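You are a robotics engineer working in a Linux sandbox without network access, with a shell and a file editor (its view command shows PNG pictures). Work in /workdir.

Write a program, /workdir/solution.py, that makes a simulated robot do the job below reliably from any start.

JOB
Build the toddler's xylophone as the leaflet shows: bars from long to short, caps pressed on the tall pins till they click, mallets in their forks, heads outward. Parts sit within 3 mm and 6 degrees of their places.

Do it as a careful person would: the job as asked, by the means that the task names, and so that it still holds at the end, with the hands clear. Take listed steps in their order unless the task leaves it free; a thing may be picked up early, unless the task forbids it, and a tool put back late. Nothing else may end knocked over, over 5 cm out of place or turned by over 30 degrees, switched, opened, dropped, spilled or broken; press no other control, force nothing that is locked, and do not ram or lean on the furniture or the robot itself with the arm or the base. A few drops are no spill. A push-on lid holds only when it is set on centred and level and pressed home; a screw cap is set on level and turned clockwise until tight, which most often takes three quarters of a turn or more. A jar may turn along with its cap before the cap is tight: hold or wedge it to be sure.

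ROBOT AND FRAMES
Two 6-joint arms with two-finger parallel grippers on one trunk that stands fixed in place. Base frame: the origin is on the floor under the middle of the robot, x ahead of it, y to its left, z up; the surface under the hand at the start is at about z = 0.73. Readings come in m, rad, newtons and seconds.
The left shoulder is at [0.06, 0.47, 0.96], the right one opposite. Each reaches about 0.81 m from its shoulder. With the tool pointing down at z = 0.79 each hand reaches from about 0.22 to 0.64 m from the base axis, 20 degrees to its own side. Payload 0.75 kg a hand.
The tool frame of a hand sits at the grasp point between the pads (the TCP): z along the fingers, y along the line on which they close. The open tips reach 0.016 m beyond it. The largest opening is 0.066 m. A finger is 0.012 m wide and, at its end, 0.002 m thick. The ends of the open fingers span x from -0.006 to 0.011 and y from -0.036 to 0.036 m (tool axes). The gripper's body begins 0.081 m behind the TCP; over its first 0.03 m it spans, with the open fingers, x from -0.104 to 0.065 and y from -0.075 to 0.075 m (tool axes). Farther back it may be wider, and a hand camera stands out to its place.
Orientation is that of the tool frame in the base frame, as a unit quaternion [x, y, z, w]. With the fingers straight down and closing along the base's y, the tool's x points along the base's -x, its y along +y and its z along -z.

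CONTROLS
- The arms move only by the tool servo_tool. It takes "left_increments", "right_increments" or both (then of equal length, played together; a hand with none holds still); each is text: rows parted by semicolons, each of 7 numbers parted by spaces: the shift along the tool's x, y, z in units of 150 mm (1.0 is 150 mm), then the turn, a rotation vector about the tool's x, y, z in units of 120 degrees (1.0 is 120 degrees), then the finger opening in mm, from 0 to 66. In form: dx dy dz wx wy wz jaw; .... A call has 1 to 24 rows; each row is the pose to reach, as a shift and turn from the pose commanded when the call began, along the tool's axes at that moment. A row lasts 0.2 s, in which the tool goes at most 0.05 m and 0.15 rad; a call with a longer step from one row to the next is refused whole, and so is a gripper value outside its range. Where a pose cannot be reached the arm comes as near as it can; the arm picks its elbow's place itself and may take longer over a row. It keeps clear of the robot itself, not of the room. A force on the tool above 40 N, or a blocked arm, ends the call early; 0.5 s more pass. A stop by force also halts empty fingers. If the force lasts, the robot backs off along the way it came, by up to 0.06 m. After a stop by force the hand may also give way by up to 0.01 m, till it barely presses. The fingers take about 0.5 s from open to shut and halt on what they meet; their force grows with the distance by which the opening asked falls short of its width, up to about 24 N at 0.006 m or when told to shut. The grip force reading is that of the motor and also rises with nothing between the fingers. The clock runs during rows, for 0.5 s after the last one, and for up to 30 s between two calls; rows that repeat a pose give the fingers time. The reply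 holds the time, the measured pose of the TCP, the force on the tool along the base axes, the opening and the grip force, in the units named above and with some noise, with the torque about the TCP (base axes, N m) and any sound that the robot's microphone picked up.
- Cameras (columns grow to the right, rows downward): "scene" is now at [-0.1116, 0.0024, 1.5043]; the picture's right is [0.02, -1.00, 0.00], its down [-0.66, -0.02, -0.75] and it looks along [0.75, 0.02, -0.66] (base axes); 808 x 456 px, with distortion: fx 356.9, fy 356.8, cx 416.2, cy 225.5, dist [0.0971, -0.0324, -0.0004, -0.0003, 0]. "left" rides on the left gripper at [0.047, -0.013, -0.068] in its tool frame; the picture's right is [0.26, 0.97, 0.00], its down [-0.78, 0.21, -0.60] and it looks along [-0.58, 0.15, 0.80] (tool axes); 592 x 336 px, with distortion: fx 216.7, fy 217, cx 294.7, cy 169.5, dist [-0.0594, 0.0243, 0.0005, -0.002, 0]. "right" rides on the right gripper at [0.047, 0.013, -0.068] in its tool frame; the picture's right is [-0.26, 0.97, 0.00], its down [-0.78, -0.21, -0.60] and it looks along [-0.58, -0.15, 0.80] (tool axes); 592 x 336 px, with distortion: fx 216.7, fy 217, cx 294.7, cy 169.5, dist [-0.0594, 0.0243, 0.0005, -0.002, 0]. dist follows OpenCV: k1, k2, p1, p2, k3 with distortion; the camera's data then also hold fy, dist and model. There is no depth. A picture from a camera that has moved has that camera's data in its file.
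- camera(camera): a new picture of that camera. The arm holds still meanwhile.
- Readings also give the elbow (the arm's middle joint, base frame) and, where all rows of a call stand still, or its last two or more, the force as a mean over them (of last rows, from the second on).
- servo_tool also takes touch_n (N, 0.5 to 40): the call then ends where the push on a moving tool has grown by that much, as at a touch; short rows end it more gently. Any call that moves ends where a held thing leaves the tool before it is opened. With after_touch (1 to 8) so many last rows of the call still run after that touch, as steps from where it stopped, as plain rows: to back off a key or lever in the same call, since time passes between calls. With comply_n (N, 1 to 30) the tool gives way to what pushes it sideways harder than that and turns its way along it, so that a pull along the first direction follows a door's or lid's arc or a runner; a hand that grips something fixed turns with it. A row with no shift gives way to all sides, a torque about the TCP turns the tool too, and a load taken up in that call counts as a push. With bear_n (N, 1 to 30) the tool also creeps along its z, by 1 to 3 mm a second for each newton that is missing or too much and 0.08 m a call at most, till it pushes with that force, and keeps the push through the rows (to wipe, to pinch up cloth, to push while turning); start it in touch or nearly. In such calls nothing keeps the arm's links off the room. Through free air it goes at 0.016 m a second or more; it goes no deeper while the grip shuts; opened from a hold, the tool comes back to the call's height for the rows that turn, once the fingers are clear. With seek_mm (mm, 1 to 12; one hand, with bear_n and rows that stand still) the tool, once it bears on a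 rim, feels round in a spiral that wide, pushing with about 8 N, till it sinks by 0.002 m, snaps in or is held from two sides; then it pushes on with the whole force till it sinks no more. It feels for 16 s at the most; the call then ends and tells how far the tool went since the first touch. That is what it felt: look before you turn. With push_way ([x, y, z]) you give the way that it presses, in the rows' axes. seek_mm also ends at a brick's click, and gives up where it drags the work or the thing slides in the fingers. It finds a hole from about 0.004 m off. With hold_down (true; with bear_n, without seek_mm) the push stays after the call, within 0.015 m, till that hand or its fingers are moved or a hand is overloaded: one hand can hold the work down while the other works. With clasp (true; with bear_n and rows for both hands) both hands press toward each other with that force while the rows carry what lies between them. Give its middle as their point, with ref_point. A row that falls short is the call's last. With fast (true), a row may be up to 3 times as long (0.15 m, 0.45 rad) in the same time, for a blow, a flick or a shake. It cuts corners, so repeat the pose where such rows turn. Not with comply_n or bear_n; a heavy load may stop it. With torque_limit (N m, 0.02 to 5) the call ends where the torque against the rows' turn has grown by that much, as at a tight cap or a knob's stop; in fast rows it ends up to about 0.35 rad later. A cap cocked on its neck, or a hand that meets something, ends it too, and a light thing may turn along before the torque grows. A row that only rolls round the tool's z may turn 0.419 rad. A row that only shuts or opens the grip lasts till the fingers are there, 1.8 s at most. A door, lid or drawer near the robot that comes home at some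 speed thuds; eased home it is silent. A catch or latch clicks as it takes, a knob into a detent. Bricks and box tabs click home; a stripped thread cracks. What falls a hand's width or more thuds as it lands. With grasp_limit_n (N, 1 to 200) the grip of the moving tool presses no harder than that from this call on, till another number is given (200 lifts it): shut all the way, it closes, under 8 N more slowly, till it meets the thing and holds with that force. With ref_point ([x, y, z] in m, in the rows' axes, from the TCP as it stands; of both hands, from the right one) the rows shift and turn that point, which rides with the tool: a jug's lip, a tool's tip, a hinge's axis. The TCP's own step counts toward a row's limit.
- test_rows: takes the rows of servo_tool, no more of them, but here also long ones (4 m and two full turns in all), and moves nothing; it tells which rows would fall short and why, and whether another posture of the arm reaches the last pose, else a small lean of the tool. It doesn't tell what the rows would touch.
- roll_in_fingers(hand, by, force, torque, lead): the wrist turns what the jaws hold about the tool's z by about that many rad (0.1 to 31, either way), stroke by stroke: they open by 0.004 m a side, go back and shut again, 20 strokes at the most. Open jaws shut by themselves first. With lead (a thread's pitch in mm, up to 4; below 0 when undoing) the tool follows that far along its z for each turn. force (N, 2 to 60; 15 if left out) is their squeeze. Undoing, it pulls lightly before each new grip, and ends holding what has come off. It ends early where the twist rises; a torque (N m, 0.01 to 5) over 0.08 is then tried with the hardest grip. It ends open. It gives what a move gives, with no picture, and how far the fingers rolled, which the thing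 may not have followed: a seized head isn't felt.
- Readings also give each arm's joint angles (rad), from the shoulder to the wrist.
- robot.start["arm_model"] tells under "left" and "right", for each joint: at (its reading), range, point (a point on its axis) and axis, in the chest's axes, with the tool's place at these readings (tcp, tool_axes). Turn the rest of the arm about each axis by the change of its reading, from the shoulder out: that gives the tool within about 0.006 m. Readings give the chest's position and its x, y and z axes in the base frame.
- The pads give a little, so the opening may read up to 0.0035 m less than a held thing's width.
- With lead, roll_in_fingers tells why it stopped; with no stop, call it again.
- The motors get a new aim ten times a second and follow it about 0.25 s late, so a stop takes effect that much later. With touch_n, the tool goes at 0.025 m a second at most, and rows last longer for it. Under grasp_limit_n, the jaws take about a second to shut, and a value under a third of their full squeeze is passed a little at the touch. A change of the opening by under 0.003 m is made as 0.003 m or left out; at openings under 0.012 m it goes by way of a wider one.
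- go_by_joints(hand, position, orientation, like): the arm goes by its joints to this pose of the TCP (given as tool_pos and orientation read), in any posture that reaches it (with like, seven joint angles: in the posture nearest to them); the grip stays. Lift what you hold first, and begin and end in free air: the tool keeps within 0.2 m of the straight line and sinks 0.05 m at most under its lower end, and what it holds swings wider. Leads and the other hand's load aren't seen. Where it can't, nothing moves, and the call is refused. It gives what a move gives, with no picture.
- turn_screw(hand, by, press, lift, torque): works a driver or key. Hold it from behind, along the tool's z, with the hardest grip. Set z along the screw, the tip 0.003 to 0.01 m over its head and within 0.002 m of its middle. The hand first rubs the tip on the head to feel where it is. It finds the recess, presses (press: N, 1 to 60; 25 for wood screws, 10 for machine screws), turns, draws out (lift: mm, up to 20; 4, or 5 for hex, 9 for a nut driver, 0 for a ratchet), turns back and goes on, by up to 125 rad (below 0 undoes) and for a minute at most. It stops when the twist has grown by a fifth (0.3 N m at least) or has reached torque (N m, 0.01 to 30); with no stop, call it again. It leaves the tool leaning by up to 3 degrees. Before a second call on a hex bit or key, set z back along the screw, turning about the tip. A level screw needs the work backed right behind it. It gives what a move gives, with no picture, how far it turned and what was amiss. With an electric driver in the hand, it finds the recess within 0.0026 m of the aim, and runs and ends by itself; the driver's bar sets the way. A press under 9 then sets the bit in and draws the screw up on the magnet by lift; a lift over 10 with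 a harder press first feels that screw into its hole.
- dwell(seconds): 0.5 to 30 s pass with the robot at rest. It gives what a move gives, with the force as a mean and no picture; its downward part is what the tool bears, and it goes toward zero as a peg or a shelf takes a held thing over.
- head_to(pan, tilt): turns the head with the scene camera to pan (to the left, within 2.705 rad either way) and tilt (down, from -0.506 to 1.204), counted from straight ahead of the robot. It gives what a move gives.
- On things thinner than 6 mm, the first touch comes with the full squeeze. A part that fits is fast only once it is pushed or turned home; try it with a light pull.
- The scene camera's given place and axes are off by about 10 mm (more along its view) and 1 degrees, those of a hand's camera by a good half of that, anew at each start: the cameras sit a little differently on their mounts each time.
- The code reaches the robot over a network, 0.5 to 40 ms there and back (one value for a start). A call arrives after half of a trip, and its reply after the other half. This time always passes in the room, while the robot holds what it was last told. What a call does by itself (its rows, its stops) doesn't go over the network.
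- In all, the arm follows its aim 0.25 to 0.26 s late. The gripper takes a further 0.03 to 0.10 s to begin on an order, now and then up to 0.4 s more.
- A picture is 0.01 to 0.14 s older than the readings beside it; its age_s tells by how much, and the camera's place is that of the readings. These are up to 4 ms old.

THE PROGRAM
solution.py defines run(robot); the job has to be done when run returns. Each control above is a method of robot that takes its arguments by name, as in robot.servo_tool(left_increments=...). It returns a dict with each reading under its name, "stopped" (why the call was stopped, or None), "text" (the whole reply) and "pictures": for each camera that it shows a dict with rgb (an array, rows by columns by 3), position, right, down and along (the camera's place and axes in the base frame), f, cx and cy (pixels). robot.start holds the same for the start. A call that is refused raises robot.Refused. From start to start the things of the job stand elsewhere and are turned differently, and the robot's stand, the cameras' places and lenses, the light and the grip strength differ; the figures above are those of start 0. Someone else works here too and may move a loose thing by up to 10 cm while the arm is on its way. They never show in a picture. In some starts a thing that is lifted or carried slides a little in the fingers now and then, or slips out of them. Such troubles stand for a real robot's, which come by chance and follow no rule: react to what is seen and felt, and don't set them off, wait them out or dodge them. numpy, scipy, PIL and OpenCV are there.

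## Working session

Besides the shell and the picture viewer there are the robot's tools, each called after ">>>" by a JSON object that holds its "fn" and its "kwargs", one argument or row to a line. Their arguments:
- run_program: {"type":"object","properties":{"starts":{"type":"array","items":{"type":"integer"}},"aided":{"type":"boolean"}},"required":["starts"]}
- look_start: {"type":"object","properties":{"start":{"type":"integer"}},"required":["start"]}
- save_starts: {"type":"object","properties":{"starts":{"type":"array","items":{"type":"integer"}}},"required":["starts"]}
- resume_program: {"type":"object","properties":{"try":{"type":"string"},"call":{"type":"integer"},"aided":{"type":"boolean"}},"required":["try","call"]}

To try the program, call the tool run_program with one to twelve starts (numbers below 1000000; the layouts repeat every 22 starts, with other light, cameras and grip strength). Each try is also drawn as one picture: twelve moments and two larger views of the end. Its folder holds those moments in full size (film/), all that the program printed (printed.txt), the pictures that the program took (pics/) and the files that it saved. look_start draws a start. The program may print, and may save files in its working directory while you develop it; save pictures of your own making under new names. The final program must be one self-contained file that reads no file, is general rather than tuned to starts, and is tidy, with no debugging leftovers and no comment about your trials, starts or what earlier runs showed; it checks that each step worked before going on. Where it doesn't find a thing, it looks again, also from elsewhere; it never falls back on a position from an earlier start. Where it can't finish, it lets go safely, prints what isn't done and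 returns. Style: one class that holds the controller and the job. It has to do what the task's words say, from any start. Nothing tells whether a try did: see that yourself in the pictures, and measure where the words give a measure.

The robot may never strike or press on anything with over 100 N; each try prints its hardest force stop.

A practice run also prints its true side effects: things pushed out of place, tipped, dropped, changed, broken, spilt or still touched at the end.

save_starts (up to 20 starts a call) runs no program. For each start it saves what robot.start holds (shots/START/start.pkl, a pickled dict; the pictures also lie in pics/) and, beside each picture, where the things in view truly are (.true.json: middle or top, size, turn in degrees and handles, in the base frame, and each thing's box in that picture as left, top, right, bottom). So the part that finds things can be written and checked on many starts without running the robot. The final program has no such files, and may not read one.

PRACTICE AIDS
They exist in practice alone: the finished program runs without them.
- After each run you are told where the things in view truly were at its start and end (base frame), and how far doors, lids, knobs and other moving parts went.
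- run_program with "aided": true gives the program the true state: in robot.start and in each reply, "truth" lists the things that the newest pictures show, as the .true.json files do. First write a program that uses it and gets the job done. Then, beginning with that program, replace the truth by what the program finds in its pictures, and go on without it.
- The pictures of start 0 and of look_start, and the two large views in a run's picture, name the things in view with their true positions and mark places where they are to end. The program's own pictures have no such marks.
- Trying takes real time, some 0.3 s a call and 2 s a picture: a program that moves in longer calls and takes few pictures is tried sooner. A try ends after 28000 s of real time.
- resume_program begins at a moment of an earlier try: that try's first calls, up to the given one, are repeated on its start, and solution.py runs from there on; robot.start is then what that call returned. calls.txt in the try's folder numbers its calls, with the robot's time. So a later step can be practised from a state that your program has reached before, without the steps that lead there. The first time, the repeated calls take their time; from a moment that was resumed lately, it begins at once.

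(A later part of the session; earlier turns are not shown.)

```bash
cd /workdir; cat src/d_control.py; cat dev/x12.py dev/x14.py dev/snap.py dev/mk.sh
```

```text
# ---------------------------------------------------------------- the controller and the job

# Where the left hand goes to look: azimuth and tilt in degrees, then x, y and z. The right one mirrors it.
FRAME_LOOKOUTS = ((0, 36, 0.50, 0.08, 0.20), (0, 36, 0.53, 0.07, 0.12),
                  (-5, 50, 0.45, 0.10, 0.14), (-15, 15, 0.50, 0.14, 0.15))
PARKING = (5, 30, 0.36, 0.35, 0.26)
SIDE_LOOKOUTS = ((0, 36, 0.57, 0.30, 0.21), (-15, 45, 0.64, 0.38, 0.19), (30, 36, 0.52, 0.48, 0.22), PARKING)
PATIENCE = 3        # setbacks with a part in the hand before it is put down and taken anew
AWKWARD = 8         # the cost of a route above which a part is better pushed elsewhere first
FRAME_DRAW = 0.04   # how far the frame may be drawn toward the robot, once, to get at a part behind it


class Setback(Exception):
    """A step didn't work out; the job looks at things afresh and goes on."""


class XylophoneBuilder:
    # What is estimated: for each arm its joint offsets, its base's place and its camera's mount,
    # and then the frame's x, y and heading.
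    ARM_STATE = {"left": slice(0, 15), "right": slice(15, 30)}
    FRAME_STATE = slice(30, 33)
    ARM_DOUBT = np.r_[np.array([2, 2, 2, 3.5, 3.5, 3.5]) * DEG, np.array([2, 2, 6]) * MM,
                      [0.5 * MM] * 3, [0.3 * DEG] * 3]
    FRAME_DOUBT = np.array([0.03, 0.03, 5 * DEG])

    def __init__(self, robot):
        self.robot = robot
        self.reading = robot.start
        self.command = {hand: self.joints(hand) for hand in HANDS}
        self.jaw = {hand: 66 * MM for hand in HANDS}
        # How far each joint's command leads it when the joint has turned back and when it has turned forth.
        self.trails = {hand: np.array([[-6, -33, -22, -7, -5, -7], [6, -7, -4, 7, 4, 7]]) * 0.001 for hand in HANDS}
        self.correction = {hand: np.eye(4) for hand in HANDS}
        self.anchored = {hand: False for hand in HANDS}
        self.held = {hand: None for hand in HANDS}
        self.mount = dict(MOUNT)
        self.balance = {hand: np.ones(3) for hand in HANDS}
        self.state = np.r_[np.zeros(30), 0.5, 0, 0]
        self.doubt = np.diag(np.r_[self.ARM_DOUBT, self.ARM_DOUBT, self.FRAME_DOUBT] ** 2)
        self.mat = box(shift(0.55, 0, TABLE), [0.2, 0.5, -TABLE])
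        self.furniture = [TRUNK_PLATE, leaflet_box(self.mat)]
        self.last_seen = None
        self.frame_drawn = False
        self.mishaps = []       # the tool's poses at the setbacks and pushes for the present place
        self.places = new_places()
        self.parts = [new_part(place.kind, place.index if place.kind == "bar" else None) for place in self.places]

    # ------------------------------------------------------------ where things are

    def joints(self, hand):
        """The joint angles as the motors read them, made finer by the reading of the tool's pose."""
        q = np.delete(self.reading[hand + "_joint angles"], 2) * joint_signs(hand) + JOINT_ZERO
        axes = Rotation.from_quat(self.reading[hand + "_orientation"]).as_matrix()
        read = pose(axes, self.reading[hand + "_tool_pos"])
        misses = to_twist(inv(read) @ forward(hand, q + 1e-6 * np.eye(7, 6, -1))) * np.repeat([12, 1], 3)
        slopes = (misses[1:] - misses[0]).T / 1e-6
        return q - np.linalg.solve(slopes.T @ slopes + np.eye(6), slopes.T @ misses[0])

    def tool_at(self, hand, q, state=None):
        """Where the tool truly is when the motors read q."""
        arm = (self.state if state is None else state)[self.ARM_STATE[hand]]
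        return shift(*(arm[6:9] - MAT_HEIGHT * EZ)) @ forward(hand, q + arm[:6])

    def joints_for(self, hand, T, near=0.0):
        """What the motors read when the tool is at T, with the wrist rolled to within half a turn of `near`."""
        arm = self.state[self.ARM_STATE[hand]]
        q = inverse(hand, shift(*(MAT_HEIGHT * EZ - arm[6:9])) @ T)
        out_of_reach = q[..., 2] <= 0
        q = q - arm[:6]
        q[..., 2] = np.where(out_of_reach, np.minimum(q[..., 2], 0), q[..., 2])
        q[..., 5] = near + (q[..., 5] - near + np.pi) % (2 * np.pi) - np.pi
        return q

    def tool(self, hand):
        return self.correction[hand] @ self.tool_at(hand, self.joints(hand))

    def camera_mount(self, hand, state=None):
        return from_twist((self.state if state is None else state)[self.ARM_STATE[hand]][9:]) @ self.mount[hand]

    def frame(self, state=None):
        x, y, yaw = (self.state if state is None else state)[self.FRAME_STATE]
        return flat(x, y, 0, yaw)

    def where(self, part):
        return part.T if part.seat is None else self.frame() @ part.seat

    def floor(self, spot):
        """The height of what a loose thing lies on there."""
        x, y, _ = apply(inv(self.frame()), np.r_[spot[:2], 0])
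        if PLATE_NEAR < x < PLATE_FAR + PLATE_TAPER * y and abs(y) < PLATE_HALF_WIDTH:
            return PLATE_TOP
        return 0.0 if (abs(apply(inv(self.mat.T), np.r_[spot[:2], 0])) < self.mat.half)[:2].all() else TABLE

    def on_frame(self, spot):
        return self.floor(spot) == PLATE_TOP

    def floor_boxes(self):
        return [box(shift(0.5, 0, TABLE - 0.05), [1, 1, 0.05]), self.mat]

    def known(self, but=None):
        return [part for part in self.parts if part is not but and self.where(part) is not None]

    def part_boxes(self, but=None):
        return [b for part in self.known(but) for b in moved(self.where(part), part.boxes)]

    def obstacles(self, but=None):
        return self.furniture + moved(self.frame(), plate_boxes() + frame_boxes()) + self.part_boxes(but)

    def surroundings(self, part, sunk=1.5 * MM):
        """What a hand that holds the part must keep clear of. The fingers may touch the table."""
        return self.obstacles(part) + moved(shift(z=-sunk), self.floor_boxes())

    # ------------------------------------------------------------ moving

    def call(self, control, **arguments):
        try:
            reply = getattr(self.robot, control)(**arguments)
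        except self.robot.Refused as refusal:
            raise Setback(f"{control} was refused: {refusal}") from None
        if "left_tool_pos" in reply:
            self.reading = reply
        self.listen(str(reply.get("heard", "")))
        if reply.get("stopped") or "out of reach" in reply["text"]:
            # A stop leaves both arms commanded to where they are.
            for hand in HANDS:
                self.command[hand], self.anchored[hand] = self.joints(hand), False
            raise Setback(f"a move was cut short: {reply.get('stopped') or 'out of reach'}")
        return reply

    def listen(self, sounds):
        """A cap snaps as it goes home, and pops if it comes off again. It is the one that a hand is at."""
        if "snap" in sounds or "pop" in sounds:
            tips = apply(inv(self.frame()), [apply(self.tool(hand), PAD) for hand in HANDS])
            gaps = [length(tips - place.seat[:3, 3]).min() if place.kind == "cap" else np.inf for place in self.places]
            if min(gaps) < 0.05:
                self.places[np.argmin(gaps)].clicked = sounds.rfind("snap") > sounds.rfind("pop")

    def move(self, hand, rows):
        """Plays joint commands, one to a row."""
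        rows = np.vstack([self.command[hand], np.clip(rows, JOINT_LOW - JOINT_SPARE, JOINT_HIGH + JOINT_SPARE)])
        rows = np.vstack([np.linspace(a, b, 2 + int(share / 2.4))[1:]
                          for a, b, share in zip(rows, rows[1:], stride(forward(hand, rows)))])
        for first in range(0, len(rows), 24):
            poses = forward(hand, np.vstack([self.command[hand], rows[first:first + 24]]))
            steps = to_twist(inv(poses[0]) @ poses[1:]) / np.repeat([0.15, 120 * DEG], 3)
            text = "; ".join(" ".join(f"{v:.6f}" for v in step) + f" {self.jaw[hand] / MM:.1f}" for step in steps)
            self.call("servo_tool", **{hand + "_increments": text}, fast=bool(stride(poses).max() > 0.98))
            self.command[hand] = rows[first:first + 24][-1].copy()

    def set_jaw(self, hand, opening):
        self.jaw[hand] = opening
        self.move(hand, [self.command[hand]])

    def anchor(self, hand):
        """Gives the arm an absolute command, so that the increments that follow count from a known pose."""
        q = self.command[hand]
        T = forward(hand, q)
        like = (q - JOINT_ZERO) * joint_signs(hand)
        with suppress(Setback):
            self.call("go_by_joints", hand=hand, position=T[:3, 3].tolist(), like=np.insert(like, 2, 0).tolist(),
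                      orientation=Rotation.from_matrix(T[:3, :3]).as_quat().tolist())
            self.anchored[hand] = True

    def follow(self, hand, waypoints, pace):
        """Runs through joint readings, leading each joint by its trail. Pace 1 is 0.2 m a second."""
        corners = np.vstack([self.joints(hand), waypoints])
        at = np.linspace(0, len(corners) - 1, 40 * len(corners))
        path = np.stack([np.interp(at, np.arange(len(corners)), column) for column in corners.T], -1)
        effort = np.maximum(stride(forward(hand, path)) / 0.85, abs(np.diff(path, axis=0)).max(1) / 0.2) / pace
        done = np.r_[0, np.cumsum(effort + 1e-9)]
        ramp = np.ones(1)
        while ramp.sum() < done[-1] or (pace > 1 and len(ramp) < 3):
            count = np.arange(len(ramp) + 1) + 1
            ramp = np.minimum(1, np.minimum(count, count[::-1]) / (1 + pace))
        marks = np.r_[0, np.cumsum(ramp)] / ramp.sum() * done[-1]
        path = np.stack([np.interp(marks, done, column) for column in path.T], -1)
        back, forth = self.trails[hand][:, None] * sagging(path)
        lead, rows = np.clip(self.command[hand] - path[0], back[0], forth[0]), []
        for k in range(1, len(path)):
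            way = (path[k] - path[k - 1]) * len(path)
            lead = np.where(way > 0.0005, forth[k], np.where(way < -0.0005, back[k], lead))
            if k == 1 and abs(path[0] + lead - self.command[hand])[:3].max() > 0.004:
                rows.append(path[0] + lead)
            rows.append(path[k] + lead)
        self.move(hand, rows + rows[-1:])

    def travel(self, hand, goal):
        """Takes the hand through free air to a pose, by the lowest way that keeps clear of everything."""
        if not self.anchored[hand]:
            self.anchor(hand)
        self.correction[hand] = np.eye(4)
        start, end = self.joints(hand), np.clip(self.joints_for(hand, goal), JOINT_LOW, JOINT_HIGH)
        part, boxes = self.held[hand], self.floor_boxes() + self.obstacles()
        opening = max(self.jaw[hand], self.reading[hand + "_grip_width"])
        pieces = np.concatenate([finger_pieces(opening), body_pieces(hand)])
        if part:
            pieces = np.concatenate([pieces, corners_of(moved(part.in_hand, part.boxes))])
        ends = clearances(pieces, self.tool_at(hand, np.array([start, end])), boxes)
        ways = []
        for height in (0, 0.03, 0.06, 0.1, 0.15, 0.21):
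            corners = np.array([start, raised(hand, start, height), raised(hand, end, height), end])
            path = np.vstack([np.linspace(a, b, n) for a, b, n in zip(corners, corners[1:], (4, 30, 4))])
            poses = self.tool_at(hand, path)
            wanted = np.minimum(0.025, np.min([gap - 2 * MM + 0.1 * length(poses[:, :3, 3] - T[:3, 3])
                                               for gap, T in zip(ends, poses[[0, -1]])], 0))
            ways.append(((clearances(pieces, poses, boxes) - wanted).min(), corners))
            if ways[-1][0] >= 0:
                break
        self.follow(hand, max(ways, key=lambda way: way[0])[1][1:], 1.3 if part else 2.0)

    def park(self, hand):
        if length(self.tool(hand)[:3, 3] - lookout(hand, PARKING)[:3, 3]) > 0.05:
            self.travel(hand, lookout(hand, PARKING))

    def glide(self, hand, way):
        """Moves the tool slowly along a straight way."""
        start = self.joints(hand)
        poses = pose(np.eye(3), np.outer([0.25, 0.5, 0.75, 1], way)) @ self.tool_at(hand, start)
        self.follow(hand, self.joints_for(hand, poses, start[5]), 0.3)

    def rise(self, hand, height):
        self.glide(hand, height * EZ)

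    def land(self, hand, goal, points=(PAD,), tolerance=np.inf):
        """Settles the tool at a pose nearby, till these points of it are sideways within the tolerance.

        The joints stick, so small corrections are lost. Each attempt therefore swings them all back
        and ends with the same move from above, which also leaves them ready to go on downward.
        """
        goal_read = inv(self.correction[hand]) @ goal
        wanted, above = self.joints_for(hand, np.array([goal_read, shift(z=0.04) @ goal_read]), self.joints(hand)[5])
        swing = np.copysign(np.maximum(abs(above - wanted), [0.022, 0.055, 0.035, 0.028, 0.028, 0.028]), above - wanted)
        way, scale = (np.int8(swing < 0), np.arange(6)), sagging(wanted)
        for attempt in range(6):
            aim = wanted + self.trails[hand][way] * scale
            self.move(hand, aim + np.outer([0.7, 1, 1, 0.7, 0.45, 0.25, 0.1, 0, 0], swing))
            lead = np.clip((self.command[hand] - self.joints(hand)) / scale, -0.06, 0.03)
            self.trails[hand][way] += (0.4 if attempt else 0.7) * (lead - self.trails[hand][way])
            miss = apply(self.tool(hand), points) - apply(goal, points)
            near = length(miss[:, :2]).max() < tolerance * (1 + 0.15 * attempt)
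            if near and abs(miss[:, 2]).max() < 3 * MM + tolerance:
                break

    def slide(self, hand, way, step=1.5 * MM):
        """Moves the command along a straight way."""
        start = self.joints(hand)
        spots = np.linspace(np.zeros(3), way, 2 + int(length(way) / step))
        path = self.joints_for(hand, pose(np.eye(3), spots) @ self.tool_at(hand, start), start[5])
        self.move(hand, self.command[hand] + path[1:] - path[0])

    def lower_to(self, hand, height, point=PAD, step=1.5 * MM):
        """Lowers a point of the tool to a height, or a little against what stops it. Returns how far it is short."""
        short = apply(self.tool(hand), point)[2] - height
        for attempt in range(3):
            if short < 0.8 * MM or (attempt and self.reading[hand + "_contact_force"][2] > 12):
                break
            self.slide(hand, -EZ * (min(short, 3 * MM) if attempt else short), step)
            short = apply(self.tool(hand), point)[2] - height
        return short

    def press(self, hand, place, forces):
        """Presses straight down with these forces in turn, till the cap of the place clicks.

        The joints are soft, so each is commanded ahead by as much as its share of the force bends it.
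        """
        heights = apply(forward(hand, self.joints(hand) + 1e-6 * np.eye(7, 6, -1)), [PAD])[:, 0, 2]
        give = (heights[0] - heights[1:]) / 1e-6 / JOINT_STIFFNESS
        lead, height = self.command[hand] - self.joints(hand), apply(self.tool(hand), PAD)[2]

        def bear(force):
            self.move(hand, np.linspace(self.command[hand], self.joints(hand) + lead + force * give, 4)[[1, 2, 3, 3]])

        self.doubt[self.FRAME_STATE, self.FRAME_STATE] += np.diag([1.5 * MM, 1.5 * MM, 0.3 * DEG]) ** 2
        for force in forces:
            bear(force)
            felt, sunk = self.reading[hand + "_contact_force"][2], height - apply(self.tool(hand), PAD)[2]
            self.note("press", force, self.reading[hand + "_contact_force"], sunk * 1000)
            if place.clicked or felt > 33 or sunk > 9 * MM:
                break
        bear(0)

    # ------------------------------------------------------------ looking

    def look(self, hand):
        picture = self.call("camera", camera=hand)["pictures"][hand]
        view = make_view(picture, self.tool(hand) @ self.camera_mount(hand), self.balance[hand])
        view.hand, view.q, view.jaw = hand, self.joints(hand), self.reading[hand + "_grip_width"]
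        self.cover_fingers(view)
        return view

    def look_from(self, hand, T):
        self.travel(hand, T)
        return self.look(hand)

    def cover_fingers(self, view):
        view.free[:] = 1
        for piece in finger_pieces(view.jaw):
            hide(view, apply(inv(self.camera_mount(view.hand)), piece))

    def find_mount(self, views):
        """Measures where a camera sits on its hand from the outline of the open fingers."""
        hand = views[0].hand
        views = [SimpleNamespace(**{**vars(view), "T": MOUNT[hand], "free": np.ones_like(view.free)}) for view in views]
        steps = np.arange(-16.5, 17, 1.5) * MM
        outline = partial(finger_outline, views[0].jaw)
        start = best_placements(views, outline, pose(np.eye(3), grid(steps, steps, steps)), blur=2)[0]
        fit = fit_outline(views, outline, np.eye(4), spread(5, 0.35), (5, 4, 3, 2, 1.5, 1.5), start)
        self.mount[hand] = inv(fit.T) @ MOUNT[hand]

    def sight_frame(self, view, search=False, least=0.5):
        """Fits the frame in a view and refines the estimates by it. Tells whether the frame was found."""
        hand, arm, held = view.hand, self.ARM_STATE[view.hand], self.held[view.hand]
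        for corners in corners_of(moved(inv(self.camera_mount(hand)) @ held.in_hand, held.boxes)) if held else ():
            hide(view, corners)

        def camera(state):
            return self.tool_at(hand, view.q, state) @ self.camera_mount(hand, state)

        view.T, frame = camera(self.state), self.frame()
        slopes = np.array([to_twist(inv(frame) @ view.T @ inv(camera(state)) @ self.frame(state))
                           for state in self.state + 1e-6 * np.eye(33)]).T / 1e-6
        play = slopes[:, arm][:, 9:] @ spread(0.6, 0.2) @ slopes[:, arm][:, 9:].T
        loosened = self.doubt + np.diag(np.r_[np.zeros(30), self.FRAME_DOUBT * (1 if search else 0.1)] ** 2)
        seated = [part for part in self.parts if part.seat is not None]
        outline = partial(frame_outline, [place.part for place in self.places if place.done])
        riding = frame_boxes() + [b for part in seated for b in moved(part.seat, part.boxes)]
        lying = [b for part in self.parts if part.T is not None for b in moved(part.T, part.boxes)]

        def fitted(start, doubt, reaches):
            return fit_outline([view], outline, frame, slopes @ doubt @ slopes.T + play, reaches, start,
                               lying + moved(start, riding))

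        fits = [fitted(frame, loosened, (4, 3, 2, 1.5))]
        if fits[0].share < 0.85:
            fits.append(fitted(fitted(frame, loosened, (10, 8, 6)).T, loosened, (4, 3, 2, 1.5)))
        if search and max(fit.share for fit in fits) < 0.8:
            steps = np.arange(-0.14, 0.141, 0.004)
            moves = grid(steps, steps, np.arange(-15, 16, 3) * DEG)
            for start in best_placements([view], outline, frame @ pose(about(EZ, moves[:, 2]), moves * [1, 1, 0]), 6):
                fits.append(fitted(fitted(start, loosened, (8, 6, 5)).T, loosened, (4, 3, 2, 1.5)))
        fit = max(fits, key=lambda fit: fit.count * fit.share ** 2)
        change = to_twist(inv(frame) @ fit.T)
        surprised = change @ np.linalg.solve(slopes @ self.doubt @ slopes.T + play + fit.covariance, change) > 40
        if fit.share < max(least, 0.65 * surprised) or fit.count < (100 if search else 50 if surprised else 15):
            return False
        if surprised:
            self.doubt = loosened
        fit, covariance = fitted(fit.T, self.doubt, (1.5,)), slopes @ self.doubt @ slopes.T + play
        gain = self.doubt @ slopes.T @ inv(covariance)
        self.state = self.state + gain @ to_twist(inv(frame) @ fit.T)
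        self.doubt = self.doubt - gain @ (covariance - fit.covariance) @ gain.T
        view.T = self.frame() @ inv(fit.T) @ view.T
        self.correction[hand] = view.T @ inv(camera(self.state))
        self.note("frame", view, fit)
        return True

    def note(self, *what):
        pass
class Res(Dev):
    def draw_frame(s,h): s.say('DRAW',h); super().draw_frame(h); s.say('DRAWN',s.state[30:]*[1e3,1e3,57.3])
def run(robot):
    s=Res(robot)
    try:
        s.restore(SNAP); s.fails=0; s.most=1
        for place in s.places:
            if not place.done: s.fill(place)
            if STOP and place.name==STOP: break
        s.review()
        for h in HANDS: s.park(h)
    except ZeroDivisionError: pass
    except Exception: s.say('EXC',traceback.format_exc()); _print('EXC')
    finally: s.save(); _print('undone',sum(not p.done for p in s.places))
STOP=None
class Res(Dev):
    def press(s,h,place,f):
        T=s.tool(h); s.say('PRESS',h,pose_text(T),'tip-top',(apply(T,TIP)-apply(s.where(place.part),CAP_HEIGHT/2*EZ))*1000); super().press(h,place,f)
        T=s.tool(h); s.say('AFTER',(apply(T,TIP)-apply(s.where(place.part),CAP_HEIGHT/2*EZ))*1000)
def run(robot):
    s=Res(robot)
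    try:
        s.restore('/workdir/runs/039_start121/s/fill_476.pkl'); s.n=517
        L=pickle.load(open('/workdir/runs/039_start121/log.pkl','rb')); s.command=L[516][3]; s.jaw['right']=25*MM; s.state[30:]=[.505,.019,.7*DEG]
        place=next(p for p in s.places if not p.done); part=min((p for p in s.parts if p.kind=='cap' and p.T is not None),key=lambda p:length(p.T[:2,3]-[.329,-.367]))
        part.T,part.seat,place.part=None,place.seat,part; s.mishaps=[]
        for k in range(6):
            s.mend(place)
            if place.done: break
        s.say('END',place.done)
    except Exception: s.say('EXC',traceback.format_exc()); _print('EXC')
    finally: s.save()
SNAP='/workdir/runs/033_start104/s/setback_80.pkl'; STOP='the orange bar'
#!/bin/bash
# builds solution.py from src/, with optional dev tails
cd /workdir; cat src/*.py > dev/main.py; cat dev/main.py "$@" > solution.py; python3 -m py_compile solution.py && wc -l solution.py
```

```bash
cd /workdir; python3 - <<'E'
import cv2,numpy as np
n=['233_frame','236_check','240_check','243_check','530_check','556_check']
ims=[cv2.resize(cv2.imread('runs/041_start154/d/%s.jpg'%k),(888,504)) for k in n]
for k,i in zip(n,ims): cv2.putText(i,k,(10,30),0,1,(0,0,255),2)
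cv2.imwrite('v/x.png',np.vstack([np.hstack(ims[i:i+2]) for i in (0,2,4)]))
E
```

```text
(no output)
```

View /workdir/v/x.png

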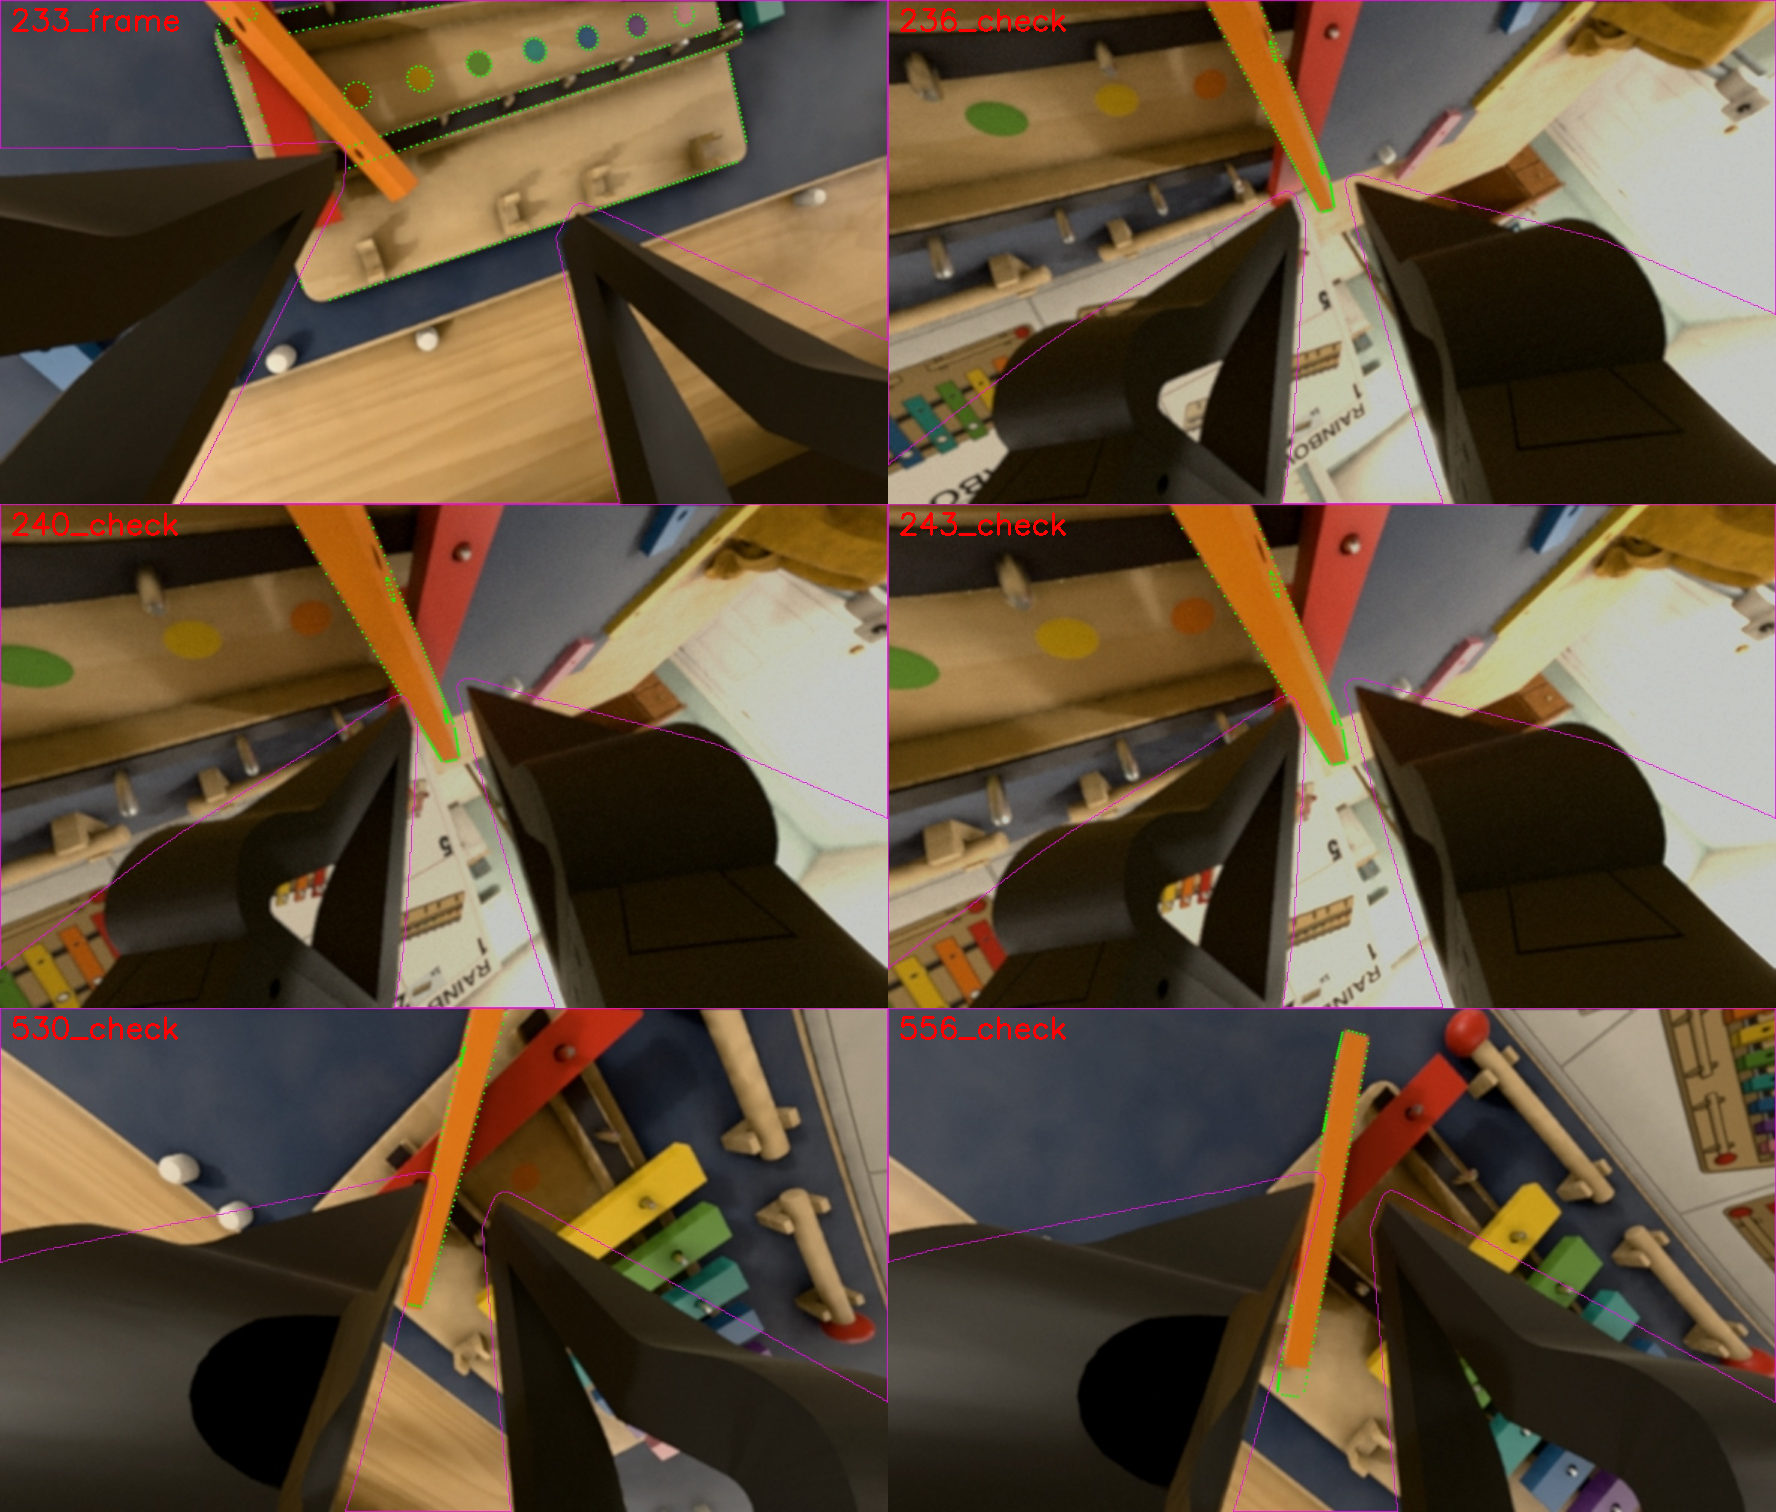

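```bash
cd /workdir; cat src/c_vision.py
```

```text
# ---------------------------------------------------------------- pictures

def make_view(picture, T, balance):
    """A picture with its lens and the camera's pose T; `free` marks what the hand doesn't hide."""
    image = picture["rgb"].astype(np.float32) * np.float32(balance)
    return SimpleNamespace(image=image, T=T, free=np.ones(image.shape[:2], np.uint8),
                           focal=np.array([picture["f"], picture["fy"]]),
                           centre=np.array([picture["cx"], picture["cy"]]), lens=picture["dist"])


def project(view, points):
    """Pixels of points given in the camera's axes."""
    depth = np.maximum(points[..., 2], 1e-4)
    x, y = points[..., 0] / depth, points[..., 1] / depth
    r = np.minimum(x * x + y * y, 4)
    k1, k2, p1, p2, k3 = view.lens
    gain = 1 + r * (k1 + r * (k2 + r * k3))
    bent = np.stack([x * gain + 2 * p1 * x * y + p2 * (r + 2 * x * x),
                     y * gain + p1 * (r + 2 * y * y) + 2 * p2 * x * y], -1)
    return np.clip(bent * view.focal + view.centre, -1e4, 1e4)


def pixels_of(view, points):
    return project(view, apply(inv(view.T), points))


def on_level(view, pixels, height):
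    """The points at that height which the pixels show."""
    normalized = (np.float64(pixels).reshape(-1, 1, 2) - view.centre) / view.focal
    rays = cv2.undistortPoints(normalized, np.eye(3), np.asarray(view.lens))[:, 0]
    rays = np.c_[rays, np.ones(len(rays))] @ view.T[:3, :3].T
    return view.T[:3, 3] + rays * ((height - view.T[2, 3]) / np.minimum(rays[:, 2], -0.02))[:, None]


def sample(image, pixels, smooth=cv2.INTER_CUBIC):
    if not pixels.size:
        return np.zeros(pixels.shape[:-1] + image.shape[2:], image.dtype)
    rows = np.float32(pixels).reshape(-1, pixels.shape[-2], 2)
    values = cv2.remap(image, rows, None, smooth, borderMode=cv2.BORDER_REPLICATE)
    return values.reshape(pixels.shape[:-1] + image.shape[2:])


def in_sight(view, pixels):
    size = np.array(view.free.shape[::-1])
    inside = ((pixels > 3) & (pixels < size - 4)).all(-1)
    return inside & (sample(view.free, pixels, cv2.INTER_NEAREST) > 0)


def hide(view, corners, margin=3):
    """Marks the convex thing with these corners, in the camera's axes, as being in the way."""
    points = corners[:, None] + (corners - corners[:, None]) * np.linspace(0, 0.5, 9)[:, None, None, None]
    points = points.reshape(-1, 3)
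    points = points[length(points[:, :2]) < 2.5 * points[:, 2]]
    if len(points) > 2:
        outline = cv2.convexHull(np.int32(np.round(project(view, points))))
        cv2.fillConvexPoly(view.free, outline, 0)
        cv2.polylines(view.free, [outline], True, 0, 2 * margin)


def shadowed(points, eye, boxes):
    """Which points lie behind one of the boxes, seen from the eye."""
    if not boxes:
        return np.zeros(len(points), bool)
    back = inv(np.array([b.T for b in boxes]))
    half = np.array([b.half for b in boxes])[:, None] + MM
    start = apply(back, points)
    ray = unit(apply(back, eye[None]) - start) + 1e-9
    first, second = (-half - start) / ray, (half - start) / ray
    enter, leave = np.minimum(first, second).max(-1), np.maximum(first, second).min(-1)
    return ((enter < leave) & (leave > 3 * MM)).any(0)


def traced(view, outline, T, boxes):
    """The outline's rows that no box hides, with their pixels and outward normals."""
    to_camera = inv(view.T) @ T
    rows = outline(inv(to_camera)[:3, 3])
    rows = rows[~shadowed(apply(T, rows[:, :3]), view.T[:3, 3], boxes)]
    pixels = project(view, apply(to_camera, rows[:, :3]))
    along, out = (project(view, apply(to_camera, rows[:, :3] + 1e-4 * rows[:, k:k + 3])) - pixels for k in (3, 6))
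    normals = unit(along)[:, ::-1] * [1, -1]
    return rows, pixels, normals * np.where((normals * out).sum(1) < 0, -1, 1)[:, None]


def steepness(change, mixes):
    return np.where(mixes.any(-1), (change * mixes).sum(-1), length(change) * 0.7)


def find_edges(image, pixels, normals, mixes, reach):
    """Looks along each normal for the nearest strong edge: its offset in pixels, and if there is one."""
    steps = np.arange(-reach - 1.5, reach + 1.51, 0.25)
    line = pixels[:, None] + normals[:, None] * steps[:, None]
    profile = np.mean([sample(image, line + k * normals[:, None, ::-1] * [1, -1]) for k in (-0.8, 0, 0.8)], 0)
    slope = ndimage.gaussian_filter1d(profile, 2, axis=1, order=1) * 4
    strength = steepness(slope, mixes[:, None])
    peak = (strength[:, 5:-5] >= strength[:, 4:-6]) & (strength[:, 5:-5] >= strength[:, 6:-4])
    weighted = strength[:, 5:-5] * peak * np.exp(-0.5 * (steps[5:-5] / reach) ** 2)
    best, each = np.argmax(weighted, 1) + 5, np.arange(len(pixels))
    before, top, after = (strength[each, best + k] for k in (-1, 0, 1))
    offsets = steps[best] + 0.25 * np.clip(0.5 * (before - after) / (before - 2 * top + after - 1e-9), -1, 1)
    return offsets, (weighted.max(1) > 0) & (top > 5)


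def fit_outline(views, outline, expected, covariance, reaches, start=None, boxes=()):
    """Moves a thing's pose till its outline lies on the edges in the views.

    The covariance, in the thing's own axes, tells how far it may be from the expected pose.
    The result has the pose, its covariance, the number and share of the points that agree,
    and the strain: the squared distance from the expected pose in standard deviations.
    """
    T = expected if start is None else start
    prior = inv(covariance)
    information, count, total = prior, 0, 1
    for reach in reaches:
        slopes, offsets, total = [np.zeros((0, 6))], [np.zeros(0)], 0
        for view in views:
            rows, pixels, normals = traced(view, outline, T, boxes)
            keep = in_sight(view, pixels)
            if keep.sum() < 3:
                continue
            rows, pixels, normals = rows[keep], pixels[keep], normals[keep]
            offset, found = find_edges(view.image, pixels, normals, rows[:, 9:], reach)
            to_camera = inv(view.T) @ T
            pull = np.stack([((project(view, apply(to_camera, rows[:, :3] + 1e-5 * axis)) - pixels) * normals).sum(1)
                             for axis in (EX, EY, EZ)], -1) / 1e-5
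            slopes.append(np.c_[pull, np.cross(rows[:, :3], pull)][found])
            offsets.append(offset[found])
            total += len(rows)
        slopes, offsets = np.vstack(slopes), np.concatenate(offsets)
        astray, step = to_twist(inv(expected) @ T), np.zeros(6)
        for scale in (2, 1, 0.5, 0.3, 0.3):
            weights = 1 / (1 + ((offsets - slopes @ step) / (scale * reach)) ** 2) / (0.3 + 0.2 * reach) ** 2
            information = slopes.T @ (slopes * weights[:, None]) + prior
            step = np.linalg.solve(information, slopes.T @ (weights * offsets) - prior @ astray)
        T = T @ from_twist(step)
        count = int((abs(offsets - slopes @ step) < 0.7).sum())
    return SimpleNamespace(T=T, covariance=inv(information), count=count, share=count / max(total, 1),
                           strain=(astray + step) @ prior @ (astray + step))


def best_placements(views, outline, candidates, count=1, blur=2.5):
    """Of poses that are turned much alike, those that lay the outline on the strongest edges."""
    scores = np.zeros(len(candidates))
    for view in views:
        rows, _, normals = traced(view, outline, candidates[len(candidates) // 2], ())
        every = max(1, len(rows) // 120)
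        rows, across = rows[::every], blur * normals[::every]
        soft = cv2.GaussianBlur(view.image, (0, 0), blur)
        for first in range(0, len(candidates), 4000):
            pixels = project(view, apply(inv(view.T) @ candidates[first:first + 4000], rows[:, :3]))
            rise = sample(soft, pixels + across, cv2.INTER_LINEAR) - sample(soft, pixels - across, cv2.INTER_LINEAR)
            strength = np.sqrt(np.clip(steepness(rise, rows[:, 9:]), 0, 60))
            scores[first:first + 4000] += (strength * in_sight(view, pixels)).sum(1)
    best = []
    for _ in range(count):
        best.append(candidates[np.argmax(scores)])
        scores[length(candidates[:, :3, 3] - best[-1][:3, 3]) < 0.02] = 0
    return best


# ---------------------------------------------------------------- finding the parts

def colouring(rgb):
    """Hue in degrees, chroma and saturation."""
    red, green, blue = np.moveaxis(rgb, -1, 0)
    first, second = red - (green + blue) / 2, 0.866 * (green - blue)
    return np.degrees(np.arctan2(second, first)), np.hypot(first, second), 1 - rgb.min(-1) / (rgb.max(-1) + 1)


def hue_gap(first, second):
    return abs((first - second + 180) % 360 - 180)


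def colour_at(view, points):
    """The middling colour of those of the points that are in sight, or None."""
    pixels = pixels_of(view, points)
    pixels = pixels[in_sight(view, pixels)]
    return np.median(sample(view.image, pixels, cv2.INTER_LINEAR), 0) if len(pixels) > 2 else None


def patches(view, mask, height):
    """The patches of a mask, laid on a level: middle, heading, length, width and area of each."""
    mask = cv2.morphologyEx(np.uint8(mask) & view.free, cv2.MORPH_OPEN, np.ones((3, 3), np.uint8))
    for contour in cv2.findContours(mask, cv2.RETR_EXTERNAL, cv2.CHAIN_APPROX_SIMPLE)[0]:
        if cv2.contourArea(contour) > 20:
            points = np.float32(on_level(view, contour, height)[:, :2] / MM)
            middle, sides, angle = cv2.minAreaRect(points)
            if length(np.array(middle) * MM - view.T[:2, 3]) < 1.7 * (view.T[2, 3] - height):
                yield SimpleNamespace(middle=np.array(middle) * MM, heading=(angle + 90 * (sides[1] > sides[0])) * DEG,
                                      long=max(sides) * MM, wide=min(sides) * MM,
                                      area=cv2.contourArea(points) * MM ** 2)


def bar_named(view, index, T):
    """Tells whether a bar at T would show that bar's colour."""
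    facing = 5 * MM * unit(apply(inv(T), view.T[:3, 3]) * [0, 1, 1])
    stripes = grid(np.linspace(-0.45, 0.45, 24) * BAR_LENGTH[index], (-5 * MM, 5 * MM), [0])
    colour = colour_at(view, apply(T, facing + stripes))
    if colour is None:
        return False
    hue, chroma, saturation = colouring(colour)
    gaps = np.hypot(hue_gap(hue, BAR_HUES) / 12, (saturation - BAR_SATURATIONS) / 0.3)
    return gaps.argmin() == index and gaps.min() < 2.5 and chroma > 0.45 * BAR_CHROMAS[index]


def bar_guesses(view, index, floor):
    """Poses where patches of the bar's colour and shape lie, best first."""
    hue, chroma, _ = view.colours
    near = hue_gap(hue, BAR_HUES[index]) < (11, 8, 9, 30, 22, 16, 35, 18)[index]
    guesses, full = [], BAR_LENGTH[index]
    for level in (1.1, 0.9, 0.72, 0.55, 0.4):
        for patch in patches(view, near & (chroma > level * BAR_CHROMAS[index]), BAR_THICKNESS):
            filled = patch.area > 0.6 * patch.long * patch.wide
            if filled and 0.04 < patch.long < full + 0.025 and 0.009 < patch.wide < 0.045:
                guesses.append((abs(patch.long - full) / 3 + abs(patch.wide - BAR_WIDTH), patch))
    taken = []
    for _, patch in sorted(guesses, key=lambda guess: guess[0]):
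        if all(length(patch.middle - other) > 0.025 for other in taken):
            taken.append(patch.middle)
            roll, rise = (90 * DEG, BAR_WIDTH) if patch.wide < 0.017 else (0, BAR_THICKNESS)
            top = on_level(view, pixels_of(view, np.r_[patch.middle, BAR_THICKNESS]), floor(patch.middle) + rise)[0]
            slack = max(full - patch.long, 0) / 2 + 6 * MM
            moves = grid(np.arange(-slack, slack, 1.5 * MM), np.arange(-6, 7, 1.5) * MM, np.arange(-4, 5, 2) * DEG)
            middle = flat(*top - rise / 2 * EZ, patch.heading)
            around = middle @ pose(about(EZ, moves[:, 2]) @ about(EX, roll), moves * [1, 1, 0])
            yield best_placements([view], partial(bar_outline, index), around, blur=1.3)[0]


def cap_coloured(view, T):
    """Tells whether a cap at T would be whitish, and stand out from what is round it."""
    across = ring(np.zeros(3), 1, count=16)[:, :3] @ view.T[:3, :3].T
    inside = colour_at(view, T[:3, 3] + 5 * MM * across)
    pixels = pixels_of(view, T[:3, 3] + 15 * MM * across)
    if inside is None or not (inside[2] > 0.7 * inside[1] > 60 and 0.82 * inside[0] < inside[1] < 1.1 * inside[0]):
        return False
    return (length(sample(view.image, pixels, cv2.INTER_LINEAR) - inside) > 25).mean() > 0.7


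def cap_guesses(view, floor):
    """Places of whitish spots of a cap's size."""
    white, taken = view.smooth.min(-1), []
    pale = view.colours[2] < 0.33
    for level in (95, 120, 145, 170):
        for patch in patches(view, pale & (white > level), CAP_HEIGHT / 2):
            new = all(length(patch.middle - other) > 0.012 for other in taken)
            if new and 9 * MM < patch.wide < 24 * MM and patch.long < 40 * MM:
                taken.append(patch.middle)
                seen = pixels_of(view, np.r_[patch.middle, CAP_HEIGHT / 2])
                yield on_level(view, seen, floor(patch.middle) + CAP_HEIGHT / 2)[0]


def hole_shown(view, T):
    """Is the middle of the cap's end that faces the camera darker than all of its rim? None if it can't be seen."""
    eye = apply(inv(T), view.T[:3, 3])
    middle = np.copysign(CAP_HEIGHT / 2, eye[2]) * EZ
    if abs(unit(eye - middle)[2]) < 0.35 or not in_sight(view, pixels_of(view, apply(T, [middle])))[0]:
        return None
    inner, rim = (sample(view.image, pixels_of(view, apply(T, points))).sum(-1)
                  for points in (middle + grid(*[np.arange(-2, 2.1, 0.5) * MM] * 2, [0]), ring(middle, 5 * MM)[:, :3]))
    return bool(inner.min() < 0.78 * np.sort(rim)[1])


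def cap_upset(view, T):
    """Tells whether the end of a cap that faces the camera shows it to be the other way round."""
    hole = hole_shown(view, T)
    return hole is not None and hole == (apply(inv(T), view.T[:3, 3])[2] > 0)


def mallet_guesses(view, floor):
    """Poses of mallets with their heads amid red and their handles on strips of wood, best first."""
    hue, chroma, saturation = view.colours
    red = ndimage.binary_fill_holes((hue_gap(hue, 6) < 13) & (saturation > 0.5) & (chroma > 45))
    inward = cv2.distanceTransform(np.uint8(red), cv2.DIST_L2, 5)
    amid = (inward > np.maximum(4, ndimage.maximum_filter(inward, 7) - 1.5)) * view.free
    pixels = np.argwhere(amid[::2, ::2])[:, ::-1] * 2
    wood = np.float32((hue_gap(hue, 34) < 14) & (saturation > 0.2) & (saturation < 0.68))
    yaws = about(EZ, np.arange(0, 360, 2) * DEG)
    strips = grid(-np.arange(0.02, 0.145, 0.008), (0, 0.01, -0.01), [0]) @ np.swapaxes(yaws, 1, 2)
    guesses = []
    for pixel in pixels:
        beneath = floor(on_level(view, pixel, FORK_SEAT)[0])
        for height in [beneath + FORK_SEAT] + [BAR_SEAT + FORK_SEAT] * (beneath == PLATE_TOP):
            head = on_level(view, pixel, height)[0]
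            radius = inward[pixel[1], pixel[0]] * length(head - view.T[:3, 3]) / view.focal[0]
            if 7 * MM < radius < 26 * MM and length((head - view.T[:3, 3])[:2]) < 1.7 * (view.T[2, 3] - height):
                spots = pixels_of(view, head + strips)
                colours = sample(view.smooth, spots, cv2.INTER_LINEAR).reshape(len(yaws), -1, 3, 3)
                contrast = np.minimum(length(colours[:, :, 1:] - colours[:, :, :1]).min(-1), 50)
                wooden = sample(wood, spots[:, ::3], cv2.INTER_LINEAR) > 0.5
                scores = (np.where(wooden, contrast, -20) * in_sight(view, spots[:, ::3])).mean(1)
                guesses.append((scores.max(), pose(yaws[scores.argmax()], head)))
    taken = []
    moves = grid(np.arange(-6, 7, 1.5) * MM, np.arange(-4, 5) * MM, np.arange(-3, 4) * DEG)
    for score, T in sorted(guesses, key=lambda guess: -guess[0]):
        if score > 12 and len(taken) < 4 and all(length(T[:3, 3] - other) > 0.02 for other in taken):
            taken.append(T[:3, 3])
            around = T @ pose(about(EZ, moves[:, 2]), moves * [1, 1, 0])
            yield best_placements([view], mallet_outline, around, blur=1.3)[0]


def mallet_coloured(view, T):
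    colour = colour_at(view, T[:3, 3] + ring(np.zeros(3), 7 * MM)[:, :3] @ view.T[:3, :3].T)
    return colour is None or bool(hue_gap(colouring(colour)[0], 6) < 15 and colouring(colour)[2] > 0.4)


def looks_like(view, part, T):
    if part.kind == "bar":
        return bar_named(view, part.index, T)
    return cap_coloured(view, T) if part.kind == "cap" else mallet_coloured(view, T)


def guesses_for(view, part, floor):
    if not hasattr(view, "colours"):
        view.smooth = cv2.GaussianBlur(view.image, (0, 0), 1)
        view.colours = colouring(view.smooth)
    if part.kind == "bar":
        return bar_guesses(view, part.index, floor)
    return (shift(*spot) for spot in cap_guesses(view, floor)) if part.kind == "cap" else mallet_guesses(view, floor)


def top_view(views, spots):
    """The middling colour that the views show at each spot of a level; zero where none shows it."""
    layers = []
    for view in views:
        pixels = pixels_of(view, spots.reshape(-1, 3)).reshape(spots.shape[:-1] + (2,))
        seen = in_sight(view, pixels) & (length(spots[..., :2] - view.T[:2, 3]) < 1.4 * view.T[2, 3])
        colours = sample(view.image, pixels, cv2.INTER_LINEAR)
        layers.append(np.ma.array(colours, mask=np.repeat(~seen[..., None], 3, -1)))
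    return np.ma.median(np.ma.stack(layers), 0).filled(0)


def box_round(points, low, high):
    """The least upright box round the points, with its x nearest to the world's."""
    middle, sides, angle = cv2.minAreaRect(np.float32(points[:, :2]))
    quarters = int(round(angle / 90))
    T = flat(*middle, (low + high) / 2, (angle - 90 * quarters) * DEG)
    return box(T, np.r_[np.roll(sides, quarters), high - low] / 2)
```

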